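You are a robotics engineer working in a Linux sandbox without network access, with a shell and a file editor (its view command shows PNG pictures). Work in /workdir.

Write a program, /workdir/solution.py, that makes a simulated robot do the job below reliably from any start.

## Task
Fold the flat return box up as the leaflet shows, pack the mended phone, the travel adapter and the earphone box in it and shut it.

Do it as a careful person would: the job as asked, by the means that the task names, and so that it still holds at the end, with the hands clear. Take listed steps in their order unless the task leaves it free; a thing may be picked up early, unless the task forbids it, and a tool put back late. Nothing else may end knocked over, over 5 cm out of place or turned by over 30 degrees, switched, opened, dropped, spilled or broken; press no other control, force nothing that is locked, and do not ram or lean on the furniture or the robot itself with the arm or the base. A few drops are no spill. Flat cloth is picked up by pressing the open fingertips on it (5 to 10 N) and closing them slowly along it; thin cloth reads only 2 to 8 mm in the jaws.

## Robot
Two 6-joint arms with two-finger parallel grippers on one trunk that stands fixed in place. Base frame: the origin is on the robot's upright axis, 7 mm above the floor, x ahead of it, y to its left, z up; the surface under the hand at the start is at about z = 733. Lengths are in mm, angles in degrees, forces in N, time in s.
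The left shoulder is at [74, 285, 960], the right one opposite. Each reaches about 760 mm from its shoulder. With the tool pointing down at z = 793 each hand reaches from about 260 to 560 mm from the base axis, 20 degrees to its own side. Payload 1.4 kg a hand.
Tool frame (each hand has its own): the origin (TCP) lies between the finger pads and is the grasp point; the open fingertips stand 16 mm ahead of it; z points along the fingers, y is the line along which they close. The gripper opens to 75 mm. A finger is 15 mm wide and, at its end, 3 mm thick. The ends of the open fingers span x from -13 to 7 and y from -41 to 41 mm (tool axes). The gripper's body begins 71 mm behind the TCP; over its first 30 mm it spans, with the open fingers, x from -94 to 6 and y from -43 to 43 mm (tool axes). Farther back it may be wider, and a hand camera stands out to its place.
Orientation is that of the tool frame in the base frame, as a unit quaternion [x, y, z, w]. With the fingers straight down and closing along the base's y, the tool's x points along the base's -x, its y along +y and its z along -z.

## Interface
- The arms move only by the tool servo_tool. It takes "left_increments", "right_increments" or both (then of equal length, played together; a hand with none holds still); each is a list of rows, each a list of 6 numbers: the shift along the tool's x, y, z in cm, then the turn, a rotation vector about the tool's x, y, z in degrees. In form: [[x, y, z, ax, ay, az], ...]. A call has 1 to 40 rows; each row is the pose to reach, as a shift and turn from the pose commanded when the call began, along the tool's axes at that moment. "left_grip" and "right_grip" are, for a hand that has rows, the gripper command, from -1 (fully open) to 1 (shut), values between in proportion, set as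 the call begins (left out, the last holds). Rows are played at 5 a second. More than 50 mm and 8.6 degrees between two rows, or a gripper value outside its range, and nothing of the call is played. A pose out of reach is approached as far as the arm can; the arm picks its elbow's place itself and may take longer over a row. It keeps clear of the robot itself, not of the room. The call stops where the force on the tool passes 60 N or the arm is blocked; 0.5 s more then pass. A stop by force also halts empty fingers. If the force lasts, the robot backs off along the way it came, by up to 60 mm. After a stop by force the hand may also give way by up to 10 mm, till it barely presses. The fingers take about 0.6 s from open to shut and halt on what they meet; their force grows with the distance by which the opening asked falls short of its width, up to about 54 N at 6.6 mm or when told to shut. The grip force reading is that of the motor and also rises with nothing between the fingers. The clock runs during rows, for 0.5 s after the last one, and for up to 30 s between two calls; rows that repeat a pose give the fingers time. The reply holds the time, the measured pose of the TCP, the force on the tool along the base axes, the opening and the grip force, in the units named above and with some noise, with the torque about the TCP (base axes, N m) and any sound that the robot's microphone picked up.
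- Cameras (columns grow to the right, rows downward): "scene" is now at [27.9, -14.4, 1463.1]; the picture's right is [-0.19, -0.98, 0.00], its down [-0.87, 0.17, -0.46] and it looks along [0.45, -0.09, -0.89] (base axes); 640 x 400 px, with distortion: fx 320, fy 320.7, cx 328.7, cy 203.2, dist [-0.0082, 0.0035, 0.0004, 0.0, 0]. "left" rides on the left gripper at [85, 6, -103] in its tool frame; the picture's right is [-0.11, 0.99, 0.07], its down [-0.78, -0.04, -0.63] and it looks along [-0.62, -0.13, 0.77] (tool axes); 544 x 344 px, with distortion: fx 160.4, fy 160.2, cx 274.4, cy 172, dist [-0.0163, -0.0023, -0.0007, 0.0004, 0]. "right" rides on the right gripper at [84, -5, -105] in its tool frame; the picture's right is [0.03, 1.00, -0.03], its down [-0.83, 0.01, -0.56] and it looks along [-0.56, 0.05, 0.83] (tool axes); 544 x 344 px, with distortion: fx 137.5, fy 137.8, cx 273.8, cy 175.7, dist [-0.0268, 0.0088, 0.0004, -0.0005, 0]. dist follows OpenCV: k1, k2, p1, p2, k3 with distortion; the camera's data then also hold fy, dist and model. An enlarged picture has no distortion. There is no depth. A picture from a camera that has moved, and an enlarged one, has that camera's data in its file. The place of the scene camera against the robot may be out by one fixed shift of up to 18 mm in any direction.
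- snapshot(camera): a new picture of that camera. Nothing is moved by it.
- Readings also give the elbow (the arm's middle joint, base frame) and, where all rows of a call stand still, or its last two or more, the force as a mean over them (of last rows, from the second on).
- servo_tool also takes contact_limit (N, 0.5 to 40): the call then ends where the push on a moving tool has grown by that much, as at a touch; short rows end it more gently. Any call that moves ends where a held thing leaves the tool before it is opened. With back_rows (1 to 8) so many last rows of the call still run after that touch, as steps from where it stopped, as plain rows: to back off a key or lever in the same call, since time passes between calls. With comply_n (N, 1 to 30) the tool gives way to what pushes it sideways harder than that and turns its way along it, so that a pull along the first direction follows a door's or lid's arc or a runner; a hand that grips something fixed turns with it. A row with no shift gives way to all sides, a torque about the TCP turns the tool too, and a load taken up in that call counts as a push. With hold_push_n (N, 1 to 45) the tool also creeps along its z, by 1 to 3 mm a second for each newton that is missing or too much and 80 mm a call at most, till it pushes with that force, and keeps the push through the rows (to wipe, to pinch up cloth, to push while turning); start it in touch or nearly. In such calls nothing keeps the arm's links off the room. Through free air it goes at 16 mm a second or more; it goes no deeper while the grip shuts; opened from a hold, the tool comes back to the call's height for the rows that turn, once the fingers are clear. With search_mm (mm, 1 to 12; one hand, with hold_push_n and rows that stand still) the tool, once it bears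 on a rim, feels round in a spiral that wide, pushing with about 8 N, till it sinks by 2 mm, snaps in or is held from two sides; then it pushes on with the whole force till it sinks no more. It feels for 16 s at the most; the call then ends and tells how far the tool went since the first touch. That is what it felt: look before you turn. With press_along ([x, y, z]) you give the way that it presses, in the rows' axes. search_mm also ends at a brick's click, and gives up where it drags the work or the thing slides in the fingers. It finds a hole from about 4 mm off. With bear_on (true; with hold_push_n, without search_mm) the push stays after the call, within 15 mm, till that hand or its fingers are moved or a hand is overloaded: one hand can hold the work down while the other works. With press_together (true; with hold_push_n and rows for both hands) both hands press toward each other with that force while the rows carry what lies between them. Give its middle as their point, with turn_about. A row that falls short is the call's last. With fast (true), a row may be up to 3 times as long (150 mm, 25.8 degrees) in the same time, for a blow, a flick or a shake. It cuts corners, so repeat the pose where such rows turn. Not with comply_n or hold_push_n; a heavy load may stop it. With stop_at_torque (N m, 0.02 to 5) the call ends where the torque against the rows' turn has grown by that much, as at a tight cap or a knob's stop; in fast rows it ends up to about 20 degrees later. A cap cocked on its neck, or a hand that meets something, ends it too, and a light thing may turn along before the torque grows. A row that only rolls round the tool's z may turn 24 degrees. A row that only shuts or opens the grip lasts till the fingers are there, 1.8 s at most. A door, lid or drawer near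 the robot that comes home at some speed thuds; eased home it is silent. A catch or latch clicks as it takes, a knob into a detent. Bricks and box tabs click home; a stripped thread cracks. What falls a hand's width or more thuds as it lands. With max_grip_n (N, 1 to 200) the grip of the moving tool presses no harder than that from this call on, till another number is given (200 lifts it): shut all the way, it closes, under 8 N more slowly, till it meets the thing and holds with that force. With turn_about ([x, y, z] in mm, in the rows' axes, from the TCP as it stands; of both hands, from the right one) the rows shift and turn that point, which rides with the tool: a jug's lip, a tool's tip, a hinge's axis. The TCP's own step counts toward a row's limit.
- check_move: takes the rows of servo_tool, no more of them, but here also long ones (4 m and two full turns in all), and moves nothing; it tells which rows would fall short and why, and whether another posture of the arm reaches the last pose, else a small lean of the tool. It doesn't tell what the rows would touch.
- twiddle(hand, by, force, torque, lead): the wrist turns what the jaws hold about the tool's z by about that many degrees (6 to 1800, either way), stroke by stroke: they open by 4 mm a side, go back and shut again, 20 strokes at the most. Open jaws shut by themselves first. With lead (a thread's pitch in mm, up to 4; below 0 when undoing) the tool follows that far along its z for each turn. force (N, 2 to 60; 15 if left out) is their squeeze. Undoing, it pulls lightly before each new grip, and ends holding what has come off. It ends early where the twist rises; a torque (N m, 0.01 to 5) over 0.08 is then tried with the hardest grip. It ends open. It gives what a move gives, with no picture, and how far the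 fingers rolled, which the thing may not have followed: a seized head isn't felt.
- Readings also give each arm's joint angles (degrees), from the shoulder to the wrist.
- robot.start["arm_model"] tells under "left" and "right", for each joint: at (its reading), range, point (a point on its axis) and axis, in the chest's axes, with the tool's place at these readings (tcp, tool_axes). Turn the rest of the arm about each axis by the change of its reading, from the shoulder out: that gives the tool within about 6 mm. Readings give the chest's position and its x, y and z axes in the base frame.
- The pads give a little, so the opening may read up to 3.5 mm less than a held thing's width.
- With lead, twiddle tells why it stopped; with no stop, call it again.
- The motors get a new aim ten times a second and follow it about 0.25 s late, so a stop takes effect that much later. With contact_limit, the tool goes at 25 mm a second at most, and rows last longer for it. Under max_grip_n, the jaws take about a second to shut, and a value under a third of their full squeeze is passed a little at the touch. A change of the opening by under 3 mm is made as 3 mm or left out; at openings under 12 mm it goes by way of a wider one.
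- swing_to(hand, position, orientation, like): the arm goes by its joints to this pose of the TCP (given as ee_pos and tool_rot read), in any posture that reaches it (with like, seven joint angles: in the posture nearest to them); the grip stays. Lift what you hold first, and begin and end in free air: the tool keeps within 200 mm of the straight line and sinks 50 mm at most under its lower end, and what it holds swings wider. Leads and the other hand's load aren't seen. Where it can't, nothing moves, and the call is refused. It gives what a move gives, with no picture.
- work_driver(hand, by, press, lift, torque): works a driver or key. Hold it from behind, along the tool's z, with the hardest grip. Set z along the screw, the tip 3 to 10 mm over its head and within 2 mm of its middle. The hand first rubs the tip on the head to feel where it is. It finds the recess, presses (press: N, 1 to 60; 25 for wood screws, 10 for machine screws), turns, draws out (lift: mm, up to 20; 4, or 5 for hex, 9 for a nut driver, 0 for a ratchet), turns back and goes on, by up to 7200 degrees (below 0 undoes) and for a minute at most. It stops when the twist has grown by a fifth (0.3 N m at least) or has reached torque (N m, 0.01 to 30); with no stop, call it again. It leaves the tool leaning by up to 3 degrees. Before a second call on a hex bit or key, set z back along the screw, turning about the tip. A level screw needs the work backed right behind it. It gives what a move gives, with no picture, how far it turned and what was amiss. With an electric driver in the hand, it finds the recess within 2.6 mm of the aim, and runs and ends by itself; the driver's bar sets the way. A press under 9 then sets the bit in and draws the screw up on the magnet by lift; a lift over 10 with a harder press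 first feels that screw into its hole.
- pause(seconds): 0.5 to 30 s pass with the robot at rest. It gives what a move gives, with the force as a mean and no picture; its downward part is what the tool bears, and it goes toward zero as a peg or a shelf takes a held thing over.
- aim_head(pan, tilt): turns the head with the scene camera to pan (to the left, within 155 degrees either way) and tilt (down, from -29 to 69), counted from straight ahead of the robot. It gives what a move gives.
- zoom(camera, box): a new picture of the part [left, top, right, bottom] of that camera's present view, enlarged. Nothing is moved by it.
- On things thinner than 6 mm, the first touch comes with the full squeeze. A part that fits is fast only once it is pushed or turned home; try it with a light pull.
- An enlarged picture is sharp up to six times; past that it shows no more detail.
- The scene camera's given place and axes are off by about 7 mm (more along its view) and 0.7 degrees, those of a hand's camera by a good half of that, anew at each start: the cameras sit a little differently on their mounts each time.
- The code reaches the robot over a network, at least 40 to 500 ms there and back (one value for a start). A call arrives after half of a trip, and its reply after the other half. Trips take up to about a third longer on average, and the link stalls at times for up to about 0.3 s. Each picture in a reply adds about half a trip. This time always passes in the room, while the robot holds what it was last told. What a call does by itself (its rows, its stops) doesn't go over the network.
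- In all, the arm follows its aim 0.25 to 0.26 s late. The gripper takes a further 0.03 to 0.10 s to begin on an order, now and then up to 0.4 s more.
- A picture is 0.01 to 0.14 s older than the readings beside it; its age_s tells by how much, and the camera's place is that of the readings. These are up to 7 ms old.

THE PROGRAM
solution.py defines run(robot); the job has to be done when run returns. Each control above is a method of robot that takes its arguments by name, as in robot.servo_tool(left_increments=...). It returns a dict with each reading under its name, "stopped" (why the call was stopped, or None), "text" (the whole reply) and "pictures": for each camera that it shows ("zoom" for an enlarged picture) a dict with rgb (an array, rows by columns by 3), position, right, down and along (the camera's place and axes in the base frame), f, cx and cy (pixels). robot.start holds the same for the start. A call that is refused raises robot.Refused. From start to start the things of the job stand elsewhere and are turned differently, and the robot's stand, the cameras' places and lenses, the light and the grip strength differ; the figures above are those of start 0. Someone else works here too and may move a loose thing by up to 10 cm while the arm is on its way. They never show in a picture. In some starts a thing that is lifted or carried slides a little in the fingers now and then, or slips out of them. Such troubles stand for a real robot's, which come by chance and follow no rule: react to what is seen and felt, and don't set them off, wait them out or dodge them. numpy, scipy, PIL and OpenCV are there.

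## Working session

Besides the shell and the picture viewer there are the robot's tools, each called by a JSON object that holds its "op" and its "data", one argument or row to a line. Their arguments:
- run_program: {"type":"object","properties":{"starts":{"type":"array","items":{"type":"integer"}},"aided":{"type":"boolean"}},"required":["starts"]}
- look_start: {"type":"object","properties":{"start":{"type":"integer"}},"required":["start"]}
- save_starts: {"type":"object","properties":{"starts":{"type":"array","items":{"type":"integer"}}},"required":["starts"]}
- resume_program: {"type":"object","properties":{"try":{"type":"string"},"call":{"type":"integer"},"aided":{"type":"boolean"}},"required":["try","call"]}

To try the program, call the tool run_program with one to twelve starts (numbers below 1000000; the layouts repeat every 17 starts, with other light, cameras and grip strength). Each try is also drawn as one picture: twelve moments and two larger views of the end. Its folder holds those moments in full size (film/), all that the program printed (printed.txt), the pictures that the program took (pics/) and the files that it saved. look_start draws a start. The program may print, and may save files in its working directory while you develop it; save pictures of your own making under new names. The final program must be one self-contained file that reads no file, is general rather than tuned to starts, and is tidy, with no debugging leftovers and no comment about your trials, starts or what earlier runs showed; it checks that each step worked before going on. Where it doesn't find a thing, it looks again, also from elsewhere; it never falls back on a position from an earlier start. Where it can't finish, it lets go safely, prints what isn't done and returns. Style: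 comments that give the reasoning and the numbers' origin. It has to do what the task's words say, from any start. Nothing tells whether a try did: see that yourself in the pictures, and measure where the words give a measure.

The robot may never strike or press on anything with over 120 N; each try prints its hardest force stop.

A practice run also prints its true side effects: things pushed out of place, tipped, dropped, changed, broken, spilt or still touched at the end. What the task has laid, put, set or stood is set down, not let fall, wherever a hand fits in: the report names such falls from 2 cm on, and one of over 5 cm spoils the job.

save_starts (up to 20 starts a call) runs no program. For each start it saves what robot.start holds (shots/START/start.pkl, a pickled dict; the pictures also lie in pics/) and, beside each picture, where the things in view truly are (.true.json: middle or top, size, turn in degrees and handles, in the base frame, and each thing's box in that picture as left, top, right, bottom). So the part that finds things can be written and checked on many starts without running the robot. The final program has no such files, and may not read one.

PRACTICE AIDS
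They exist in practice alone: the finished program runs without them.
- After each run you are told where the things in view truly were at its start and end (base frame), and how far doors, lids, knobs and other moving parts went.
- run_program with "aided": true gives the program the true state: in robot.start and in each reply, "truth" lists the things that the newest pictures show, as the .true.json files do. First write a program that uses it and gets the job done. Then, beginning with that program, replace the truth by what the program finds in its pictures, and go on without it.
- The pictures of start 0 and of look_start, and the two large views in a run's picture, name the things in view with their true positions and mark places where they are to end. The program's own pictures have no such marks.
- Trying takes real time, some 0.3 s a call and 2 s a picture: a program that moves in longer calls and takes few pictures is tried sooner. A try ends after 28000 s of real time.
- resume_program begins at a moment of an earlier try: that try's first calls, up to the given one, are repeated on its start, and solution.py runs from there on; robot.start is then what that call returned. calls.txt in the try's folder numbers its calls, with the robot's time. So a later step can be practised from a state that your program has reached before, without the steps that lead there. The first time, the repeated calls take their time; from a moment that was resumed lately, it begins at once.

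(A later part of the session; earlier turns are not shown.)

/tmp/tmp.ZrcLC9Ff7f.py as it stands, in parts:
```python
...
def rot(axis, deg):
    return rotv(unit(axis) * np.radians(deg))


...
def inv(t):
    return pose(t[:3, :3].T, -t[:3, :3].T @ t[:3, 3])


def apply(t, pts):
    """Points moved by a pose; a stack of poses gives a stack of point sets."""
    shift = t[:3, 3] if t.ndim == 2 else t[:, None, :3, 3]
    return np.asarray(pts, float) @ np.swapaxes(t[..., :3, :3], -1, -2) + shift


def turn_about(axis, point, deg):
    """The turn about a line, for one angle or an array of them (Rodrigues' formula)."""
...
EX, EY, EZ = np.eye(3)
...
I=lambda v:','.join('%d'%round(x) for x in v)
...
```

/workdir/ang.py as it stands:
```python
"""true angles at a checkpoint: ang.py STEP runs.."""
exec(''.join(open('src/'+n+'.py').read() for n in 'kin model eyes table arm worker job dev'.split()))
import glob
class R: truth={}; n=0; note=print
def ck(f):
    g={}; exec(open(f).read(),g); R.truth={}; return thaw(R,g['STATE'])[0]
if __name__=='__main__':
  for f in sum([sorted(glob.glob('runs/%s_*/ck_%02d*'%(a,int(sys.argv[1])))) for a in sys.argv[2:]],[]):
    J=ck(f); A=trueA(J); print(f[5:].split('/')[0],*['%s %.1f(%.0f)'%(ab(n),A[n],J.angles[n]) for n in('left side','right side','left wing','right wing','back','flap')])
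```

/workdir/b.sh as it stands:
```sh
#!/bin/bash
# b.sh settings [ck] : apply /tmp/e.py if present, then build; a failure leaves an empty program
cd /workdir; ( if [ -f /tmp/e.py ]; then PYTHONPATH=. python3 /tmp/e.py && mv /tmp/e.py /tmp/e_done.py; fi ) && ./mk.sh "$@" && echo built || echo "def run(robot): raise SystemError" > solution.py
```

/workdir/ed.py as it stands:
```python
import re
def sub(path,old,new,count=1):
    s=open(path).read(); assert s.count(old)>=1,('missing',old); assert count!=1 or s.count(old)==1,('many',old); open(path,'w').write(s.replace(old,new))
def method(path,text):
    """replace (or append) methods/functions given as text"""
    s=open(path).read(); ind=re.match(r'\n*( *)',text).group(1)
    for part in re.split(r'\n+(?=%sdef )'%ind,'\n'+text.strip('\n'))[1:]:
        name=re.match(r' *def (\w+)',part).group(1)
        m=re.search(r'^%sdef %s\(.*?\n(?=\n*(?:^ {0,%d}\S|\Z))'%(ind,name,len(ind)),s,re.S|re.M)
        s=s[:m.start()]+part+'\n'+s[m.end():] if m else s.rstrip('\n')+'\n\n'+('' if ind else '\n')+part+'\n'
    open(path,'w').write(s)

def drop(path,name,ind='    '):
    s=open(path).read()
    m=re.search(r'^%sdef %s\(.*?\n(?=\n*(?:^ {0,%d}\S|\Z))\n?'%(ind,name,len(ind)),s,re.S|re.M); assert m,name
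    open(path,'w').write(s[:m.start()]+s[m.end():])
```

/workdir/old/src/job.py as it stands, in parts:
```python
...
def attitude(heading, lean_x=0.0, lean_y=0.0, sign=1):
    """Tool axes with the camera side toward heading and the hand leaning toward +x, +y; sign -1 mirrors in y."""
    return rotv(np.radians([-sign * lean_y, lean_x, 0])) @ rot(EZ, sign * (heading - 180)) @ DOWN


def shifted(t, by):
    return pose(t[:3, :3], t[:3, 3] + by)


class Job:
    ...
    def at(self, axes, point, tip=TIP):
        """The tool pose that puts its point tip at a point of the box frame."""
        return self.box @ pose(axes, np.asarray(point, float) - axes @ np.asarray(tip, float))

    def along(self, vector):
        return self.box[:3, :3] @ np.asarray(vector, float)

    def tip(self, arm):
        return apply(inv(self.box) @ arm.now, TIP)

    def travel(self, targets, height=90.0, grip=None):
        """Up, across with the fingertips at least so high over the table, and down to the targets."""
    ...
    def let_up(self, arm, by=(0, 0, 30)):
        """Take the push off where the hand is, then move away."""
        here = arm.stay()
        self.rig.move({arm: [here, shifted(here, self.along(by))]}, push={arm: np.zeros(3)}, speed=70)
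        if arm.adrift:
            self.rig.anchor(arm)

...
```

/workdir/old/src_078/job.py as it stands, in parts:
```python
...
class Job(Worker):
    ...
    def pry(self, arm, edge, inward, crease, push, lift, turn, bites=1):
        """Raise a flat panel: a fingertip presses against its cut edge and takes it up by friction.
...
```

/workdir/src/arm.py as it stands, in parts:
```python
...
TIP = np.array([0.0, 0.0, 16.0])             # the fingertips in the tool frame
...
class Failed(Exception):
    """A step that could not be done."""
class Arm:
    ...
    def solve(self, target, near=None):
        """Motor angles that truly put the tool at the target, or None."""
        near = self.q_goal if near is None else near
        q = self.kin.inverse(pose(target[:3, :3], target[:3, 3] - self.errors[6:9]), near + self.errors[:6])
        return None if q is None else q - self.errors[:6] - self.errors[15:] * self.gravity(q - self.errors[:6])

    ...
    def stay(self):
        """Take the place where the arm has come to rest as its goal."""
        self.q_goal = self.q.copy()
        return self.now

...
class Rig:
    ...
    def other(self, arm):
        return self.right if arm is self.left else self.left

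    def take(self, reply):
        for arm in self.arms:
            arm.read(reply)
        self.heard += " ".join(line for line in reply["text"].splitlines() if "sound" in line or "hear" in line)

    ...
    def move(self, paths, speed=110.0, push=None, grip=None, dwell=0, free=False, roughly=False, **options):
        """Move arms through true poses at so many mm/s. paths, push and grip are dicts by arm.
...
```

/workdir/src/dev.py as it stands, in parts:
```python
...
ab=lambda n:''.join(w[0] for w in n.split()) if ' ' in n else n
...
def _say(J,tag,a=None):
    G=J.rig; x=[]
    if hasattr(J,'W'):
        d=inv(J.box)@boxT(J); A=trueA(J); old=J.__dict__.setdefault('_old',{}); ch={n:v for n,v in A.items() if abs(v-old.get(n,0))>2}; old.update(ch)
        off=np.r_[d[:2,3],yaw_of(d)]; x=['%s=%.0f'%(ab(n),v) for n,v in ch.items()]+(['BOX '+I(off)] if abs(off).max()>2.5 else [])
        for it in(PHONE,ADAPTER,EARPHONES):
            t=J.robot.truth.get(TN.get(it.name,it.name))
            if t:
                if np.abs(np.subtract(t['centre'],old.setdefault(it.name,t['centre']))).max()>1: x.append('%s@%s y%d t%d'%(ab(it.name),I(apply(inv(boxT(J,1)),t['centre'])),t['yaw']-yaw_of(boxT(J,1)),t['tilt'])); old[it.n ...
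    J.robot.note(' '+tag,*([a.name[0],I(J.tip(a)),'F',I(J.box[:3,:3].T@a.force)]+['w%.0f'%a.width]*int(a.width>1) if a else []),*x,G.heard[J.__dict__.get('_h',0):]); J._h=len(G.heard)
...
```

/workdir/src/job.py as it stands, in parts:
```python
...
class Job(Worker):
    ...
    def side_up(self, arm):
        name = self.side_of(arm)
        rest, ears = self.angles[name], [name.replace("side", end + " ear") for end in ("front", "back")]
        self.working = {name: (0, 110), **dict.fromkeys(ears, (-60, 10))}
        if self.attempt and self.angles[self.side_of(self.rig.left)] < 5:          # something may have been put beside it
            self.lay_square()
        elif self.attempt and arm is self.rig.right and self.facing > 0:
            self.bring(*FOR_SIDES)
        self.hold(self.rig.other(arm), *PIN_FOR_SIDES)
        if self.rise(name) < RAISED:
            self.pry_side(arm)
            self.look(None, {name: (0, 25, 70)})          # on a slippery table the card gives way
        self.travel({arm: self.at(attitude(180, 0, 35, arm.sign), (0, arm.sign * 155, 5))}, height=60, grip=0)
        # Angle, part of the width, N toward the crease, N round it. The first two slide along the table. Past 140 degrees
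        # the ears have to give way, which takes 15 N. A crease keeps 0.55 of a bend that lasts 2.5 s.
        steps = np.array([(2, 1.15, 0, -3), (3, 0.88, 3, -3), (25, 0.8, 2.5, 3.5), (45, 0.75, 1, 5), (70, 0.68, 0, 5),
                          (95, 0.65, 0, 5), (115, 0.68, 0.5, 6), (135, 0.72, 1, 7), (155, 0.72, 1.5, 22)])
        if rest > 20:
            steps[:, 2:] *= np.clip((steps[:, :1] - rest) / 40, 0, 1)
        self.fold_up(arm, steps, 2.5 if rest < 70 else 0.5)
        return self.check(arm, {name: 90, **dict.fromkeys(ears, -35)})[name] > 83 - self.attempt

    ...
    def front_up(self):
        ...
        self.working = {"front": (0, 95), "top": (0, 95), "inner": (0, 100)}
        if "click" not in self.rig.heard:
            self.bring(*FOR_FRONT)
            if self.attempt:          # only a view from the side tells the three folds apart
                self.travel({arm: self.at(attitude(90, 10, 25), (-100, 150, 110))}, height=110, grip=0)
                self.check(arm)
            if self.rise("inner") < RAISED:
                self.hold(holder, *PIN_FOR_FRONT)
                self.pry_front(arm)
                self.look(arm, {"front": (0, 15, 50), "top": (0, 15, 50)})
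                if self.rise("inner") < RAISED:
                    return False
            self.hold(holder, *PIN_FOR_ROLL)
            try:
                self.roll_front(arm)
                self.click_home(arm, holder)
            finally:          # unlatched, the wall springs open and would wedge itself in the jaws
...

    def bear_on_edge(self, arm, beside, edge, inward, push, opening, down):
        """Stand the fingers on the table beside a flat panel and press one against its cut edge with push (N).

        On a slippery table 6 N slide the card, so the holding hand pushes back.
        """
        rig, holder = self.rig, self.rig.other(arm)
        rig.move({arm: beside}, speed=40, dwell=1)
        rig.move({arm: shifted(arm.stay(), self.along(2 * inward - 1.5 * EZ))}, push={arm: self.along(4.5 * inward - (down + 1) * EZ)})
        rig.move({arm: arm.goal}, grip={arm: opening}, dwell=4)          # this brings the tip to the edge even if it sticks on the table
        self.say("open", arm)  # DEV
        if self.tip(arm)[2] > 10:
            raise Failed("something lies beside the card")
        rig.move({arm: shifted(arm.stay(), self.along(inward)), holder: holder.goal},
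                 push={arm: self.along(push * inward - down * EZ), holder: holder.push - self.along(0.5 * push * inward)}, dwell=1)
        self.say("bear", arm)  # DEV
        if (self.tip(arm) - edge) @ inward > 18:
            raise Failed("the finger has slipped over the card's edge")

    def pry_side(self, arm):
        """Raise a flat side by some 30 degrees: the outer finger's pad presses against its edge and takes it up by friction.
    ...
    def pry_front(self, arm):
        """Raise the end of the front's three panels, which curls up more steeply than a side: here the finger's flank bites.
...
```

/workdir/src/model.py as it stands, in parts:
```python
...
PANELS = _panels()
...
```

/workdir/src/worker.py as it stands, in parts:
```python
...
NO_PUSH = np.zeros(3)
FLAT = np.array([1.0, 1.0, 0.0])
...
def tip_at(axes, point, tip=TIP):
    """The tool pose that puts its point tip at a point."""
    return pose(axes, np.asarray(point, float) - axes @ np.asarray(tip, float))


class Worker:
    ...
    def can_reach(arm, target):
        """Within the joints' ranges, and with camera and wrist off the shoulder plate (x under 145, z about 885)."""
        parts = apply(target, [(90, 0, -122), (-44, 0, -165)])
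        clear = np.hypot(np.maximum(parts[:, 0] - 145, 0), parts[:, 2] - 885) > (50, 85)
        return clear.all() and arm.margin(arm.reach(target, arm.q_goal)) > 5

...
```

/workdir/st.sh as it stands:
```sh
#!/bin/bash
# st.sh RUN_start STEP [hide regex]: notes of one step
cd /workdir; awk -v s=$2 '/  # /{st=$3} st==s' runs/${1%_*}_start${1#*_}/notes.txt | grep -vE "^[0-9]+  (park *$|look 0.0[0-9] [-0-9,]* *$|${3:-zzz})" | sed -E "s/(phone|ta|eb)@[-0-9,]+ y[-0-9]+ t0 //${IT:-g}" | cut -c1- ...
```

```bash
cd /workdir && cp src/job.py /tmp/job_two_pries.py && cat > /tmp/e.py <<'E'
from ed import *
drop('src/job.py','pry_side'); drop('src/job.py','pry_front'); drop('src/job.py','bear_on_edge')
method('src/job.py','''    def pry(self, arm, edge, inward, crease, push, lift, turn, heights):
        """Raise a flat panel's edge: the outer finger's pad presses against it (push, N) and takes it up by friction (lift).

        The hand leans back until the other finger hovers over the card, and then turns with the panel. Opened any wider,
        it would meet the holding hand. There is one bite for each of the heights (mm).
        """
        rig, holder, push = self.rig, self.rig.other(arm), push + self.attempt % 3
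        edge, inward = np.array([*edge, 0.0]), np.array([*inward, 0.0])
        axes = rot(np.cross(inward, EZ), 11) @ attitude(*turn, arm.sign)
        pad = TIP - (0, 14 * np.sign(axes[:, 1] @ inward), 0)

        def from_pin():          # on a slippery table the card gives way, and the holder with it
            return apply(inv(self.frame) @ arm.now, pad) - self.tip(holder) * FLAT
        pin, brace, bite = holder.push, self.along(-0.5 * push * inward), edge - self.tip(holder) * FLAT
        _, point, axis, _ = PANELS[crease]
        self.travel({arm: self.at(axes, edge - 2 * inward + 25 * EZ, pad)}, height=65, grip=42)
        for height in heights:
            beside = (bite + self.tip(holder)) * FLAT - 2 * inward
            rig.move({arm: self.at(axes, beside - EZ, pad)}, speed=40, dwell=1)
            self.say("beside", arm)  # DEV
            rig.move({arm: shifted(arm.stay(), self.along(2 * inward - 2 * EZ))}, push={arm: self.along(5 * inward - 6 * EZ)})
            rig.move({arm: arm.goal}, grip={arm: 28}, dwell=3)          # this brings the tip to the edge even if it sticks on the table
            self.say("open", arm)  # DEV
            if from_pin()[2] > 8:
                raise Failed("something lies beside the card")
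            rig.move({arm: shifted(arm.stay(), self.along(inward)), holder: holder.goal},
                     push={arm: self.along(push * inward - 5 * EZ), holder: pin + brace}, dwell=1)
            self.say("bear", arm)  # DEV
            bite = from_pin()
            if (bite + self.tip(holder) - beside) @ inward > 20:
                raise Failed("the finger has slipped over the card's edge")
            for angle in (1, *range(5, 50, 4)):
                fold = turn_about(axis, (*point, 0), angle)
                place = self.at(rot(axis, min(angle, 18)) @ axes, bite + self.tip(holder) * FLAT + apply(fold, edge) - edge, pad)
                # The push turns less than the path: it would hold down a short panel that lags behind.
                fade = np.interp(angle, (6, 22, 50), (1, 0.8, 0.45))
                force = rot(axis, 0.72 * angle) @ (fade * push * inward + lift * min(1.0, angle / 13) * EZ)
                rig.move({arm: place, holder: holder.goal}, push={arm: self.along(force), holder: pin + fade * brace}, speed=40)
                self.say("lift", arm)  # DEV
                way = from_pin() - bite
                slipped = way @ inward > 10 + 0.6 * way[2]
                if way[2] > height or slipped:
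                    break
            rig.take(self.robot.pause(seconds=2))
            rig.move({arm: arm.stay(), holder: holder.goal}, push={arm: NO_PUSH, holder: pin}, grip={arm: 42}, dwell=2)
            self.say("bitten", arm)  # DEV
            if slipped:
                break
        self.let_up(arm, -14 * inward + 20 * EZ)
        self.say("let go", arm)  # DEV
''')
sub('src/job.py','self.pry_side(arm)','''self.pry(arm, (-15, arm.sign * 140.6), (0, -arm.sign), arm.name + " side", 14, 4, (180, 0, 0), (23,))''')
sub('src/job.py','self.pry_front(arm)','''self.pry(arm, (-176, 54), (1, 0), "front", 7.5, 2.5, (86, 0, 20), (10, 76))''')
sub('src/dev.py',"if abs(v-old.get(n,0))>2}","if abs(v-old.get(n,0))>(0.5 if FINE else 2)}")
sub('src/dev.py',"x=['%s=%.0f'%(ab(n),v)","x=[('%s=%.1f' if FINE else '%s=%.0f')%(ab(n),v)")
E
./b.sh "LAST=7;TRIES=1;FINE=1" runs/130_start95/ck_07_202.txt; ls runs/130_*/ck_07*
```

```text
built
runs/130_start87/ck_07_156.txt
runs/130_start92/ck_07_165.txt
runs/130_start94/ck_07_158.txt
runs/130_start95/ck_07_202.txt
runs/130_start95/ck_07_326.txt
runs/130_start96/ck_07_158.txt
runs/130_start97/ck_07_156.txt
```

{"op": "resume_program", "data": {
  "try": "runs/130_start95",
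  "call": 202,
  "aided": true
}}

```text
start 95: the program ran to its end; ended at 588 s after 35 calls; force stops 0; side effects: none; picture: runs/131_start95/film.png
truly, at the start (base frame, mm): flat return box middle [434.0, -66.0, 748.0], turned 84.0 degrees; mended phone middle [362.0, 169.0, 755.0], turned 157.0 degrees; flat return box inside top [432.0, -66.0, 750.0], turned 84.0 degrees; travel adapter middle [319.0, -244.0, 757.0], turned -5.0 degrees; earphone box middle [388.0, -363.0, 757.0], turned 171.0 degrees; flat return box right lid wing middle [257.0, 60.0, 748.0], turned to 0.0 degrees (shut 90.0, open 0.0); flat return box lid middle [248.0, -45.0, 748.0], turned to -0.0 degrees (shut 90.0, open 0.0); flat return box right back ear middle [352.0, 60.0, 748.0], turned to 0.0 degrees (shut 90.0, open 0.0); flat return box left back ear middle [326.0, -171.0, 748.0], turned to 0.0 degrees (shut 90.0, open 0.0); flat return box back wall middle [338.0, -55.0, 748.0], turned to -0.0 degrees (shut 90.0, open 0.0); flat return box left lid wing middle [233.0, -150.0, 748.0], turned to 0.0 degrees (shut 90.0, open 0.0); flat return box lid flap middle [162.0, -36.0, 748.0], turned to -0.0 degrees (shut 90.0, open 0.0); flat return box left side middle [421.0, -181.0, 748.0], turned to 0.0 degrees (shut 90.0, open 0.0); flat return box right side middle [447.0, 50.0, 748.0], turned to 0.0 degrees (shut 90.0, open 0.0); narrow blue plug middle [418.0, 206.0, 750.0], turned -115.0 degrees; flat return box left front ear middle [518.0, -192.0, 748.0], turned to -0.0 degrees (shut 90.0, open 0.0)
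truly, at the end (base frame, mm): flat return box middle [443.0, -12.0, 748.0], turned -95.0 degrees; mended phone middle [362.0, 169.0, 755.0], turned 157.0 degrees; flat return box inside top [445.0, -13.0, 750.0], turned -95.0 degrees; travel adapter middle [544.0, -282.0, 757.0], turned 43.0 degrees; earphone box middle [388.0, -363.0, 757.0], turned 171.0 degrees; green charging lead middle [324.0, 472.0, 749.0]; blue charging lead middle [318.0, 275.0, 749.0]; narrow green plug middle [391.0, 408.0, 750.0], turned -139.0 degrees; wide blue plug middle [417.0, 337.0, 751.0], turned -63.0 degrees; wide green plug middle [440.0, 447.0, 751.0], turned -110.0 degrees; narrow blue plug middle [418.0, 206.0, 750.0], turned -115.0 degrees; flat return box right front ear middle [369.0, -68.0, 772.0], turned to 88.7 degrees (shut 90.0, open 0.0); flat return box right side middle [436.0, -103.0, 773.0], turned to 91.0 degrees (shut 90.0, open 0.0); charger switch middle [585.0, 470.0, 809.0], slid to 0.0 (shut 0.0, open 14.0); flat return box left front ear middle [380.0, 55.0, 772.0], turned to 89.0 degrees (shut 90.0, open 0.0); flat return box left side middle [451.0, 78.0, 773.0], turned to 91.9 degrees (shut 90.0, open 0.0)
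truly, parts that move: flat return box right lid wing turns from 90 (shut) to 0 (open) degrees: 0 at the start, 0 to 0.2 on the way, 0.2 at the end; flat return box lid turns from 90 (shut) to 0 (open) degrees: -0 at the start, -0 to 4.2 on the way, -0 at the end; flat return box right back ear turns from 90 (shut) to 0 (open) degrees: 0 at the start, -76.5 to 149 on the way, 86.8 at the end; flat return box left back ear turns from 90 (shut) to 0 (open) degrees: 0 at the start, -78.4 to 151.5 on the way, 89.9 at the end; flat return box back wall turns from 90 (shut) to 0 (open) degrees: -0 at the start, -0.1 to 4.6 on the way, -0 at the end; flat return box left lid wing turns from 90 (shut) to 0 (open) degrees: 0 at the start, 0 to 0 on the way, 0 at the end; flat return box lid flap turns from 90 (shut) to 0 (open) degrees: -0 at the start, -0 to -0 on the way, -0 at the end; flat return box left side turns from 90 (shut) to 0 (open) degrees: 0 at the start, 0 to 160.9 on the way, 91.9 at the end
```

```bash
cd /workdir && ./st.sh 131_95 7 | head -60
```

```text
202  # 7 front_up 435,-23,0
206  hold r -31,36,0 F -1,-6,29 rs=91.1 BOX -2,3,-1 
209  beside l -167,57,6 F -1,2,12 w42 
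211  open l -165,60,5 F -7,1,10 w28 
212  bear l -163,60,5 F -8,2,6 w28 
213  lift l -158,65,7 F -6,-1,-1 w28 
214  lift l -153,69,12 F -6,1,-1 w28 front=2.4 top=1.2 inner=0.9 BOX 5,2,-2 
215  lift l -152,69,20 F -7,2,0 w28 front=4.9 top=4.3 inner=3.9 BOX 5,2,-2 
217  bitten l -144,66,25 F 0,0,0 w42 front=0.0 top=0.7 inner=0.8 BOX 5,2,-2 
218  beside l -164,75,5 F -2,3,17 w42 BOX 5,2,-2 
220  open l -160,79,4 F -5,0,6 w29 BOX 5,2,-2 
221  bear l -150,82,5 F -6,1,1 w29 top=0.1 inner=0.2 BOX 6,3,-2 
222  lift l -143,90,8 F -4,0,-1 w29 front=1.1 BOX 8,4,-4 
223  lift l -142,90,14 F -8,1,0 w29 front=3.5 top=1.8 inner=1.4 BOX 8,4,-4 
224  lift l -140,90,21 F -8,2,1 w29 front=5.9 top=4.6 inner=4.0 BOX 8,4,-4 
225  lift l -138,90,28 F -8,3,0 w29 front=8.2 top=6.7 inner=6.0 BOX 8,4,-4 
226  lift l -136,89,33 F -7,3,0 w29 front=10.4 top=8.6 inner=7.7 BOX 8,4,-4 
227  lift l -133,89,40 F -7,2,1 w29 front=12.8 top=10.3 inner=9.2 BOX 8,4,-4 
228  lift l -93,69,58 F 0,1,0 w28 front=0.4 top=-0.5 inner=-0.2 BOX 8,4,-4 
230  bitten l -85,68,63 F 0,-1,0 w42 BOX 8,5,-4 
231  let go l -98,69,81 F 1,-1,0 w42 BOX 8,5,-4 
233  look 0.04 1,-1,0 front 0/0 top 1/-0
233 AGAIN front_up it did not hold
233 GAVE UP 7 rolling the front wall over
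236  park BOX -3,0,0 
237  end BOX -3,0,0 
```

```bash
cd /workdir && cat > /tmp/t.py <<'E'
from ang import *
J=ck('runs/130_start95/ck_07_202.txt'); arm=J.rig.left
edge=np.array([-176,54,0.]); pad=TIP-(0,-14,0)
for heading,ly in((86,20),(86,10),(86,30)):
  axes=rot(-EY,11)@attitude(heading,0,ly); pad=TIP-(0,14*np.sign(axes[0,1]),0)
  for ang,r in((13,20),(21,33),(25,38),(29,42),(40,52)):
    p=J.at(rot(EY,r)@axes,apply(turn_about(EY,(-71.5,0,0),ang),edge),pad); q=arm.solve(p)
    print(heading,ly,ang,r,J.can_reach(arm,p),None if q is None else np.round(q))
E
cp /tmp/t.py t_.py; python3 t_.py; grep -n "def can_reach" -A14 src/worker.py; grep -n "def hold" -A22 src/worker.py
```

```text
86 20 13 20 True [ 46.  27. 119.  23.  68. -44.]
86 20 21 33 True [ 41.  35. 105.  41.  59. -49.]
86 20 25 38 True [ 39.  38.  99.  48.  56. -51.]
86 20 29 42 True [ 38.  42.  93.  55.  54. -53.]
86 20 40 52 True [ 35.  52.  77.  73.  49. -59.]
86 10 13 20 True [ 49.  32. 109.  34.  75. -42.]
86 10 21 33 True [ 44.  40.  95.  51.  66. -48.]
86 10 25 38 True [ 43.  44.  89.  58.  63. -51.]
86 10 29 42 True [ 41.  47.  83.  65.  61. -53.]
86 10 40 52 False [ 38.  58.  66.  83.  56. -59.]
86 30 13 20 True [ 42.  23. 127.  12.  61. -45.]
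86 30 21 33 True [ 37.  30. 114.  30.  52. -49.]
86 30 25 38 True [ 35.  34. 108.  38.  49. -51.]
86 30 29 42 True [ 34.  37. 103.  45.  47. -52.]
86 30 40 52 True [ 31.  46.  88.  63.  42. -58.]
167:    def can_reach(arm, target):
168-        """Within the joints' ranges, and with camera and wrist off the shoulder plate (x under 145, z about 885)."""
169-        parts = apply(target, [(90, 0, -122), (-44, 0, -165)])
170-        clear = np.hypot(np.maximum(parts[:, 0] - 145, 0), parts[:, 2] - 885) > (50, 85)
171-        return clear.all() and arm.margin(arm.reach(target, arm.q_goal)) > 5
172-
173-    def is_at(self, place, within_x, within_y, within_yaw):
174-        off = inv(place) @ self.box
175-        return abs(off[0, 3]) < within_x and abs(off[1, 3]) < within_y and abs(yaw_of(off)) < within_yaw
176-
177-    @staticmethod
178-    def on_side(arm, angle, radius, outside=3.0, x=0.0, crease=HALF_Y):
179-        """A point of a side or wing on the arm's side of the box, folded up by an angle."""
180-        return (x, arm.sign * crease, CARD / 2) + rot(EX, arm.sign * angle) @ (0, arm.sign * radius, -outside)
181-
238:    def hold(self, arm, x, y, *turn):
239-        """Pin the card down with shut fingertips, the hand leaning out of the other's way."""
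240-        if self.held != (arm, x, y):
241-            self.release()
242-            other, place = self.rig.other(arm), self.at(attitude(*turn, arm.sign), (x, arm.sign * y, 0))
243-            self.travel({arm: shifted(place, 30 * EZ),
244-                         other: self.at(attitude(180, 0, 15, other.sign), (max(x - 60, -20), other.sign * 170, 90))}, grip=0)
245-            self.rig.move({arm: place}, speed=45)
246-            # Under load the fingertips tend to creep toward the hand's lean and toward its camera.
247-            self.rig.move({arm: arm.now}, push={arm: HOLD * self.along((0, -0.2 * arm.sign, -1)) - 2 * place[:3, 0]}, dwell=1)
248-            self.held = (arm, x, y)
249-            self.say("hold", arm)  # DEV
250-            self.look()
251-            if np.linalg.norm(self.tip(arm) - (x, arm.sign * y, 0)) > 22:
252-                raise Failed("the finger does not pin the card where it should")
253-
254-    def bring(self, x, borne):
255-        """Carry the box by a raised side to the place for the next step, unless it is there."""
256-        def place():          # a box that lies the wrong way round takes two turns: the wrist rolls 130 degrees
257-            return self.table.station(x, borne) if self.facing > 0 else self.table.station(x - 45, borne, -50)
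258-        to = self.box
259-        for _ in range(4):
260-            if self.is_at(shifted(place(), 3 * EX), 11, 15 if self.attempt else 25, 6):
```

```bash
cd /workdir && cat > /tmp/e.py <<'E'
from ed import *
method('src/job.py','''    def pry(self, arm, edge, inward, crease, push, lift, turn, height, curl):
        """Raise a flat panel's edge so high: the outer finger's pad presses against it (push, N) and takes it up by friction.

        The hand leans back until the other finger hovers over the card. Opened any wider, it would meet the holding hand.
        It then turns with the panel's end, by curl degrees in all, since the tip rides over an edge that is 20 degrees askew.
        """
        rig, holder, push = self.rig, self.rig.other(arm), push + self.attempt % 3
        edge, inward = np.array([*edge, 0.0]), np.array([*inward, 0.0])
        axes = rot(np.cross(inward, EZ), 11) @ attitude(*turn, arm.sign)
        pad = TIP - (0, 14 * np.sign(axes[:, 1] @ inward), 0)
        pinned, pin, brace = self.tip(holder), holder.push, self.along(-0.5 * push * inward)

        def given_way():          # on a slippery table the card gives way, and the holder with it
            return inward * ((self.tip(holder) - pinned) @ inward)

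        def touch():
            return apply(inv(self.frame) @ arm.now, pad) - given_way()
        self.travel({arm: self.at(axes, edge - 2 * inward + 25 * EZ, pad)}, height=65, grip=42)
        rig.move({arm: self.at(axes, edge - 2 * inward - EZ, pad)}, speed=40, dwell=1)
        rig.move({arm: shifted(arm.stay(), self.along(2 * inward - 2 * EZ))}, push={arm: self.along(5 * inward - 6 * EZ)})
        rig.move({arm: arm.goal}, grip={arm: 28}, dwell=3)          # this brings the tip to the edge even if it sticks on the table
        self.say("open", arm)  # DEV
        if touch()[2] > 8:
            raise Failed("something lies beside the card")
        rig.move({arm: shifted(arm.stay(), self.along(inward)), holder: holder.goal},
                 push={arm: self.along(push * inward - 5 * EZ), holder: pin + brace}, dwell=1)
        self.say("bear", arm)  # DEV
        bite, (_, point, axis, _) = touch(), PANELS[crease]
        if (bite - edge) @ inward > 18:
            raise Failed("the finger has slipped over the card's edge")
        for angle in (1, *range(5, 50, 4)):
            raised = apply(turn_about(axis, (*point, 0), angle), edge) - edge
            place = self.at(rot(axis, np.interp(angle, *curl)) @ axes, bite + given_way() + raised, pad)
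            # The push turns less than the path: it would hold down a short panel that lags behind.
            fade = np.interp(angle, (6, 22, 50), (1, 0.8, 0.45))
            force = rot(axis, 0.72 * angle) @ (fade * push * inward + lift * min(1.0, angle / 13) * EZ)
            rig.move({arm: place, holder: holder.goal}, push={arm: self.along(force), holder: pin + fade * brace}, speed=40)
            self.say("lift h " + I(self.tip(holder)), arm)  # DEV
            way = touch() - bite
            if way[2] > height or way @ inward > 10 + 0.6 * way[2]:          # done, or slipped off
                break
        rig.take(self.robot.pause(seconds=2))
        rig.move({arm: arm.stay(), holder: holder.goal}, push={arm: NO_PUSH, holder: pin})
        self.let_up(arm, -14 * inward + 20 * EZ)
        self.say("let go", arm)  # DEV
''')
sub('src/job.py','(180, 0, 0), (23,))','(180, 0, 0), 23, ((0, 18), (0, 18)))')
sub('src/job.py','(86, 0, 20), (10, 76))','(86, 0, 20), 76, ((0, 21, 45), (0, 34, 48)))')
E
./b.sh "LAST=7;TRIES=1;FINE=1" runs/130_start95/ck_07_202.txt
```

```text
built
```

{"op": "resume_program", "data": {
  "try": "runs/130_start95",
  "call": 202,
  "aided": true
}}

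```text
start 95: the program ran to its end; ended at 574 s after 24 calls; force stops 0; side effects: none; picture: runs/132_start95/film.png
truly, at the start (base frame, mm): flat return box middle [434.0, -66.0, 748.0], turned 84.0 degrees; mended phone middle [362.0, 169.0, 755.0], turned 157.0 degrees; flat return box inside top [432.0, -66.0, 750.0], turned 84.0 degrees; travel adapter middle [319.0, -244.0, 757.0], turned -5.0 degrees; earphone box middle [388.0, -363.0, 757.0], turned 171.0 degrees; flat return box right lid wing middle [257.0, 60.0, 748.0], turned to 0.0 degrees (shut 90.0, open 0.0); flat return box lid middle [248.0, -45.0, 748.0], turned to -0.0 degrees (shut 90.0, open 0.0); flat return box right back ear middle [352.0, 60.0, 748.0], turned to 0.0 degrees (shut 90.0, open 0.0); flat return box left back ear middle [326.0, -171.0, 748.0], turned to 0.0 degrees (shut 90.0, open 0.0); flat return box back wall middle [338.0, -55.0, 748.0], turned to -0.0 degrees (shut 90.0, open 0.0); flat return box left lid wing middle [233.0, -150.0, 748.0], turned to 0.0 degrees (shut 90.0, open 0.0); flat return box lid flap middle [162.0, -36.0, 748.0], turned to -0.0 degrees (shut 90.0, open 0.0); flat return box left side middle [421.0, -181.0, 748.0], turned to 0.0 degrees (shut 90.0, open 0.0); flat return box right side middle [447.0, 50.0, 748.0], turned to 0.0 degrees (shut 90.0, open 0.0); narrow blue plug middle [418.0, 206.0, 750.0], turned -115.0 degrees; flat return box left front ear middle [518.0, -192.0, 748.0], turned to -0.0 degrees (shut 90.0, open 0.0)
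truly, at the end (base frame, mm): flat return box middle [443.0, -13.0, 748.0], turned -92.0 degrees; mended phone middle [362.0, 169.0, 755.0], turned 157.0 degrees; flat return box inside top [445.0, -13.0, 750.0], turned -92.0 degrees; travel adapter middle [544.0, -282.0, 757.0], turned 43.0 degrees; earphone box middle [388.0, -363.0, 757.0], turned 171.0 degrees; green charging lead middle [324.0, 472.0, 749.0]; blue charging lead middle [318.0, 275.0, 749.0]; narrow green plug middle [391.0, 408.0, 750.0], turned -139.0 degrees; wide blue plug middle [417.0, 337.0, 751.0], turned -63.0 degrees; wide green plug middle [440.0, 447.0, 751.0], turned -110.0 degrees; narrow blue plug middle [418.0, 206.0, 750.0], turned -115.0 degrees; flat return box right front ear middle [372.0, -72.0, 772.0], turned to 88.8 degrees (shut 90.0, open 0.0); charger switch middle [585.0, 470.0, 809.0], slid to 0.0 (shut 0.0, open 14.0); flat return box right side middle [440.0, -104.0, 773.0], turned to 91.0 degrees (shut 90.0, open 0.0); flat return box left front ear middle [377.0, 51.0, 772.0], turned to 89.0 degrees (shut 90.0, open 0.0); flat return box left side middle [446.0, 78.0, 773.0], turned to 91.9 degrees (shut 90.0, open 0.0)
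truly, parts that move: flat return box right lid wing turns from 90 (shut) to 0 (open) degrees: 0 at the start, 0 to 0 on the way, 0 at the end; flat return box lid turns from 90 (shut) to 0 (open) degrees: -0 at the start, -0 to -0 on the way, -0 at the end; flat return box right back ear turns from 90 (shut) to 0 (open) degrees: 0 at the start, 0 to 87 on the way, 86.9 at the end; flat return box left back ear turns from 90 (shut) to 0 (open) degrees: 0 at the start, 0 to 90.2 on the way, 90 at the end; flat return box back wall turns from 90 (shut) to 0 (open) degrees: -0 at the start, -0 to -0 on the way, 0 at the end; flat return box left lid wing turns from 90 (shut) to 0 (open) degrees: 0 at the start, 0 to 0 on the way, 0 at the end; flat return box lid flap turns from 90 (shut) to 0 (open) degrees: -0 at the start, -0 to -0 on the way, -0 at the end; flat return box left side turns from 90 (shut) to 0 (open) degrees: 0 at the start, 0 to 91.9 on the way, 91.9 at the end
```

```bash
cd /workdir && ./st.sh 132_95 7 | head -60
```

```text
202  # 7 front_up 435,-23,0
206  hold r -30,36,0 F -2,-6,30 rs=91.1 BOX -2,3,0 
211  open l -164,60,5 F -7,0,9 w28 
212  bear l -163,60,5 F -8,1,6 w28 
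213  lift h -29,33,-4 l -158,64,7 F -6,-1,-2 w28 
214  lift h -25,34,-4 l -152,68,14 F -7,2,1 w28 front=3.3 top=2.1 inner=1.8 BOX 6,3,-1 
215  lift h -25,34,-4 l -151,68,19 F -8,2,0 w28 front=5.0 top=4.2 inner=3.7 BOX 6,3,-1 
216  lift h -24,35,-3 l -138,62,28 F -2,2,0 w28 front=0.0 top=0.1 inner=0.3 BOX 6,3,-1 
217  lift h -25,34,-4 l -95,45,39 F -1,1,1 w28 BOX 6,3,-1 
220  let go l -110,48,61 F 1,-1,0 w28 BOX 6,3,-1 
222 LOOK! 0.03 1,-3,-1 front 0/0 top 1/0
222 AGAIN front_up it did not hold
222 GAVE UP 7 rolling the front wall over
225  park BOX -1,3,1 
226  end BOX -1,3,1 
```

```bash
cd /workdir && sed -n 1,11p src/worker.py; sed -n 182,300p src/worker.py
```

```text
# ---------------------------------------------------------------- looking, and moves that all steps use
HOLD = 36.0          # N on the card: with a friction of 0.45 on the table it withstands the prying finger
NO_PUSH = np.zeros(3)
FLAT = np.array([1.0, 1.0, 0.0])
# Poses for pictures of the blank, spread like those of the folding: fingertip (mm from the box), heading, leans.
SURVEY_POSES = [((-20, 20, 90), 180, 0, 0), ((-30, 110, 70), 180, 0, 35), ((-70, 60, 70), 120, -25, 10), ((20, 30, 70), 240, 10, 10),
                ((-40, -50, 70), 160, -10, 20), ((60, 100, 80), 210, 5, -5), ((-80, 20, 60), 170, -18, 0), ((110, 30, 70), 100, -10, 30)]


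    def raised(self, tool, height):
        return shifted(tool, EZ * max(0.0, self.box[2, 3] + height - apply(tool, TIP)[2]))

    def travel(self, targets, height=90.0, grip=None):
        """Up, across with the fingertips at least so high over the table, and down to the targets."""
        paths = {arm: [self.raised(arm.goal, height), self.raised(target, height), target] for arm, target in targets.items()}
        for arm, path in paths.items():
            if gap(*path[:2])[1] > 130:          # the short way round might lead past the wrist's stop
                path.insert(1, pose(attitude(160, -5, 10, arm.sign), (path[0][:3, 3] + path[1][:3, 3]) / 2))
        self.rig.move(paths, speed=160, push=dict.fromkeys(targets, NO_PUSH),
                      grip=dict.fromkeys(targets, grip) if np.isscalar(grip) else grip, dwell=1)

    def park(self, *arms):
        """Out of the scene camera's view of the table, by a way that keeps each hand off its own upper arm."""
        parked = {arm: pose(attitude(195, sign=arm.sign), (250, arm.sign * 375, 930)) for arm in arms}
        paths = {}
        for arm, target in parked.items():
            if gap(arm.goal, target)[0] > 30:
                up = self.raised(arm.goal, 120)
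                paths[arm] = [up, shifted(blend(up, target, 0.4), max(0.0, 340 - up[0, 3]) * EX), target]
        self.rig.move(paths, speed=180, push=dict.fromkeys(arms, NO_PUSH))
        # Only out here can the jaws shut without catching anything.
        self.rig.move({arm: arm.goal for arm in arms if arm.width > 3}, grip=dict.fromkeys(arms, 0), dwell=3)
        self.say("park")  # DEV

    def let_up(self, arm, by=(0, 0, 30)):
        """Take the push off where the hand is, then move away."""
        if self.held and self.held[0] is arm:
            self.held = None
        here = arm.stay()
        self.rig.move({arm: [here, shifted(here, self.along(by))]}, push={arm: NO_PUSH}, speed=70, roughly=True)
        if arm.adrift:
            self.rig.anchor(arm)

    def release(self):
        if self.held:
            self.let_up(self.held[0], (0, 0, 50))

    def back_off(self):
        """After trouble: both hands let go and draw back upward, the higher one first."""
        rig, arms = self.rig, sorted(self.rig.arms, key=lambda arm: -self.tip(arm)[2])
        # Hands at the lid or behind the tray leave sideways: rising, they would drag the box along by its lid.
        at_lid = [arm for arm in arms if self.angles["back"] > 25 and abs(self.tip(arm)[1]) < 100]
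        on_lid = [arm for arm in at_lid if self.tip(arm)[2] > 58]
        with suppress(Failed):
            rig.move({arm: arm.stay() for arm in arms}, push=dict.fromkeys(arms, NO_PUSH),
                     grip={arm: OPEN if arm in on_lid else arm.width + 20 for arm in arms}, dwell=4, max_grip_n=200)
        for aside, arm in product((0, 30, 60), arms):          # aside, if the trunk or the other hand is in the way
            x, y, z = self.tip(arm)
            lack = (190 if arm in on_lid else 125) - z
            with suppress(Failed):
                if arm in at_lid and (arm in on_lid or x > HALF_X) and arm.sign * y < 130:
                    self.let_up(arm, (15, 160 * arm.sign - y, 25))
                if lack > 15 or arm.adrift:
                    self.let_up(arm, (aside * (arm.now[0, 3] < 330), aside * arm.sign, np.clip(lack, 0, 35 if aside == 30 else 200)))

    def hold(self, arm, x, y, *turn):
        """Pin the card down with shut fingertips, the hand leaning out of the other's way."""
        if self.held != (arm, x, y):
            self.release()
            other, place = self.rig.other(arm), self.at(attitude(*turn, arm.sign), (x, arm.sign * y, 0))
            self.travel({arm: shifted(place, 30 * EZ),
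                         other: self.at(attitude(180, 0, 15, other.sign), (max(x - 60, -20), other.sign * 170, 90))}, grip=0)
            self.rig.move({arm: place}, speed=45)
            # Under load the fingertips tend to creep toward the hand's lean and toward its camera.
            self.rig.move({arm: arm.now}, push={arm: HOLD * self.along((0, -0.2 * arm.sign, -1)) - 2 * place[:3, 0]}, dwell=1)
            self.held = (arm, x, y)
            self.say("hold", arm)  # DEV
            self.look()
            if np.linalg.norm(self.tip(arm) - (x, arm.sign * y, 0)) > 22:
                raise Failed("the finger does not pin the card where it should")

    def bring(self, x, borne):
        """Carry the box by a raised side to the place for the next step, unless it is there."""
        def place():          # a box that lies the wrong way round takes two turns: the wrist rolls 130 degrees
            return self.table.station(x, borne) if self.facing > 0 else self.table.station(x - 45, borne, -50)
        to = self.box
        for _ in range(4):
            if self.is_at(shifted(place(), 3 * EX), 11, 15 if self.attempt else 25, 6):
                return
            self.survey()
            to = shifted(place(), np.clip((to - self.box)[:3, 3], -15, 15))          # allow for what the last move missed by
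            arm = self.rig.left if -90 < yaw_of(self.box) < -15 or self.angles["right side"] < 50 else self.rig.right
            angle = self.angles[self.side_of(arm)]
            turning = gap(self.box, to)[1] > 20
            lean, forward = (-12, -40) if self.angles["back"] + self.angles["lid"] > 60 else (0, 45 * turning)          # off a steep lid
            grasp = self.at(attitude(180, lean, 90 - angle, arm.sign), self.on_side(arm, angle, 29, 0, forward * self.facing))
            self.travel({arm: shifted(grasp, 35 * EZ)}, grip=40)
            self.rig.move({arm: grasp}, speed=60, dwell=1)
            self.rig.move({arm: grasp}, grip={arm: 0}, dwell=5, max_grip_n=20)
            self.say("pinch", arm)  # DEV
            # It turns about the middle of the whole sheet, and then high enough to pass over the items. The hand rolls
            # outward by as much as the floor sags in the side's crease.
            middle, held = pose(p=(58, 0, 0)), inv(self.box) @ arm.now
            side = np.sign(held[1, 3])
            lifted = shifted(turn_about(EX, (0, side * HALF_Y, 0), -27 * side * turning) @ held, (50 if turning else 6) * EZ)
            path = [blend(self.box @ middle, to @ middle, s) @ inv(middle) @ lifted for s in np.linspace(0, 1, 7)]
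            if FINE:  # DEV
                for p in path: self.rig.move({arm: p}, speed=70); self.say("z " + I([self.robot.truth[n]["centre"][2] - self.box[2, 3] + self.W[2, 3] for n in ("box", "lid flap", "inner wall", "left lid wing", "right lid wing")]), arm)  # DEV
                path = path[-1:]  # DEV
            try:
                self.rig.move({arm: path + [to @ held]}, speed=70, dwell=1)
                self.rig.insist([arm], {arm: NO_PUSH}, FLAT)
            finally:          # the box is wherever the hand has got to
                carried = arm.now @ inv(held)
                self.box = flat_pose(*carried[:2, 3], to[2, 3], yaw_of(carried))
            self.say("brought", arm)  # DEV
            self.rig.move({arm: arm.stay()}, push={arm: NO_PUSH})
            self.rig.move({arm: arm.goal}, grip={arm: 30}, dwell=3, max_grip_n=200)
            self.park(arm)
            self.look(None, {name: (0, self.angles[name], 100) for name in FOLDS if "side" in name})
```

```bash
cd /workdir && cat > t_.py <<'E'
from ang import *
for f in ('runs/130_start95/ck_07_202.txt','runs/130_start87/ck_07_156.txt'):
  J=ck(f); print(J.box[:2,3])
  for arm in J.rig.arms:
    g=tip_at(attitude(180,10,0,arm.sign),(-25,arm.sign*91.5,16))
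    for ang in(0,25,50):
      p=J.box@turn_about(-EY,(-71.5,0,0),ang)@g; q=arm.solve(p)
      print(arm.name,ang,J.can_reach(arm,p),None if q is None else np.round(q))
E
python3 t_.py; grep -h "# 7" runs/12[19]*/notes.txt runs/11*/notes.txt | awk '{print $5}' | tr '\n' ' '
```

```text
[435.3765604  -22.71508523]
left 0 True [28. 60. 62. 64. 84. 29.]
left 25 True [ 34.  35. 102.  29.  97.  35.]
left 50 True [ 44.  20. 130.  -4. 115.  38.]
right 0 True [23. 60. 64. 67. 84. 25.]
right 25 True [ 28.  34. 104.  31.  95.  30.]
right 50 True [ 37.  19. 133.  -4. 111.  32.]
[437.54486835 -28.21746435]
left 0 True [29. 69. 48. 71. 82. 28.]
left 25 True [35. 40. 94. 32. 95. 33.]
left 50 True [ 44.  25. 125.  -4. 112.  35.]
right 0 True [21. 56. 73. 60. 86. 25.]
right 25 True [ 26.  31. 110.  25.  97.  30.]
right 50 True [ 35.  17. 138. -10. 113.  33.]
427,-1,3 439,-60,0 441,-21,2 437,-9,0 436,-16,-1 438,-19,0 438,-3,0 437,-32,-1 435,5,0 436,-26,0 434,-3,0 428,4,4 435,-18,1 435,-16,1 437,-2,0 430,5,0 425,-6,-1 425,-6,-1 437,-58,-1 434,-23,0 442,-5,-2 441,-26,0 438,-24,-1 437,4,0 433,4,-1 436,1,0 435,-2,2 434,-61,1 429,-5,2 
```

```bash
cd /workdir && sed -n 21,165p src/worker.py | grep -v "# DEV"
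```

```text
class Worker:
    """Knows where the box is and how far each crease is folded."""

    def __init__(self, robot):
        self.robot, self.rig = robot, Rig(robot)
        self.box = flat_pose(430, -50, 740, 0)       # the middle of the search
        self.angles = dict.fromkeys(FOLDS + ["rock"], 0.0)
        self.scene_error = np.eye(4)
        self.palettes = {}
        self.working = {}                            # the folds that the present step may change, with their ranges
        self.attempt = 0                             # how often the present step has failed
        self.overview = self.table = self.held = None

    def scene(self):
        self.overview = View(self.robot.snapshot(camera="scene")["pictures"]["scene"])
        self.overview.pose = self.overview.given @ self.scene_error
        if not self.table:
            self.palettes["scene"] = palette(self.overview, self.box[2, 3])
        return Sight(self.overview, *self.palettes["scene"])

    def zoom(self, points, margin):
        """An enlarged scene picture of these points and so many mm around them."""
        pixels = self.overview.project(np.reshape(points, (-1, 1, 3)) + margin * np.r_[np.eye(3), -np.eye(3)]).reshape(-1, 2)
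        size = self.overview.size
        corners = np.r_[np.clip(pixels.min(0), 0, size - 40), np.clip(pixels.max(0), 40, size)]
        view = View(self.robot.zoom(camera="scene", box=[int(c) for c in corners])["pictures"]["zoom"])
        view.pose = view.given @ self.scene_error
        return Sight(view, *self.palettes["scene"], self.table.lookalikes(view) if self.table else 0)

    def hand_sight(self, arm):
        return Sight(self.rig.hand_view(arm), *self.palettes[arm.name], from_hand=True)

    def corners(self, angles):
        return np.vstack([apply(self.box @ t, CORNERS[name]) for name, t in panel_poses(angles).items()])

    def rise(self, name):
        """How high a panel reaches over the table."""
        return apply(panel_poses(self.angles)[name], CORNERS[name])[:, 2].max()

    def look(self, arm=None, folds=None):
        """Find the box anew, and the folds given as name: (least, expected, most).

        From above a fold hardly shows, so the camera of a free hand beside it helps. If the model doesn't fit, the box
        may have been moved, or else another fold has changed.
        """
        folds = folds or {}
        guess = {**self.angles, **{name: f[1] for name, f in folds.items()}}
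        asked = {name: f[::2] for name, f in folds.items()}
        # Once the inner wall is latched, the tray's folds can't change.
        others = [{name: (-50 if "ear" in name else 0, 125) for name in group}
                  for group in LID_GROUPS + TRAY_GROUPS * int(self.angles["inner"] != 90) if any(self.angles[name] for name in group)]
        close = [self.hand_sight(arm)] if arm else []
        for shift, turn, free in [(20, 8, asked), (140, 50, asked)] + [(140, 50, {**other, **asked}) for other in others]:
            scene = self.zoom(self.corners(guess), shift + 10)
            _, box, angles = fit_box([scene] + close, self.box, guess, free, shift, turn)
            if shift > 20:          # a wide search ends only near the best place
                _, box, angles = fit_box([scene] + close, box, guess, free, 20, 8)
            if scene.misfit(box, angles) < 0.12:
                self.box, self.angles = box, angles
                return angles
        raise Failed("the box does not look as it should")

    def check(self, arm=None, expected=None):
        """Look what has become of the folds that are being worked on."""
        guess = {**self.angles, **(expected or {})}
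        return self.look(arm, {name: (least, guess[name], most) for name, (least, most) in self.working.items()})

    def find_blank(self):
        """Find the flat blank. Its known size and level lie also correct the scene camera and give the table's height."""
        self.park(*self.rig.arms)
        for pan, tilt in ((-4, 61), (20, 58), (-28, 58)):
            self.rig.take(self.robot.aim_head(pan=pan, tilt=tilt))
            sight = self.scene()
            fits = [fit_box([sight], flat_pose(430, 8 * pan, self.box[2, 3], yaw), {}, {}, 220, 55) for yaw in (0, 90, 180, 270)]
            self.box = max(fits, key=lambda fit: fit[0])[1]
            if sight.misfit(self.box, {}) > 0.25:
                continue
            view = self.zoom(self.corners({}), 25).view
            found = locate_camera(view, inv(self.box) @ view.pose)
            if found:
                seen = view.given @ inv(found[0])
                self.box = flat_pose(*seen[:3, 3], yaw_of(seen))
                self.scene_error = inv(view.given) @ self.box @ found[0]
                sight.view.pose = sight.view.given @ self.scene_error
                self.table = Table(sight, self.box)
                return
        raise Failed("the flat box is not to be seen")

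    def survey(self):
        """With the hands out of the way, note where the other things stand now: someone may have moved one."""
        self.release()
        self.park(*self.rig.arms)
        self.table.note_things(self.scene(), self.box, self.angles)

    def calibrate(self, poses):
        """Learn each arm's reading errors from its camera's pictures of the flat blank."""
        before = self.box
        for arm in self.rig.arms:
            arm.sightings, misses = [], []
            for point, *turn in poses:
                target = tip_at(attitude(*turn, arm.sign), self.box[:3, 3] + np.multiply(point, (1, arm.sign, 1)))
                if not self.can_reach(arm, target):
                    continue
                self.rig.move({arm: target}, speed=160, dwell=2, free=True)
                view = self.rig.hand_view(arm)
                camera = inv(self.box) @ view.pose
                found = locate_camera(view, aim_at_blank(view, camera) if len(arm.sightings) < 3 else camera)
                if found:
                    self.palettes.setdefault(arm.name, palette(view, self.box[2, 3]))
                    arm.sightings.append((view.q, self.box @ found[0], found[1]))
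                    misses = arm.calibrate()
            self.park(arm)
            if np.sum(np.less(misses, 3)) < len(poses) / 2:          # in standard deviations
                raise Failed(f"the {arm.name} hand's pictures of the flat box don't agree")
        self.look()
        if gap(before, self.box)[0] > 4:
            raise Failed("the flat box moved while it was measured")

    @property
    def facing(self):
        """1 if the lid points away from the robot, -1 if the box lies the other way round."""
        return 1 if self.box[0, 0] >= 0 else -1

    @property
    def frame(self):
        """The box frame, turned half round if need be: the two sides are alike either way."""
        return self.box @ np.diag([self.facing, self.facing, 1, 1])

    def side_of(self, arm):
        return "left side" if arm.sign == self.facing else "right side"

    def at(self, axes, point, tip=TIP):
        """Like tip_at, with axes and point in the box frame."""
        return self.frame @ tip_at(axes, point, tip)

    def along(self, vector):
        return self.frame[:3, :3] @ np.asarray(vector, float)

    def tip(self, arm):
        return apply(inv(self.frame) @ arm.now, TIP)
```

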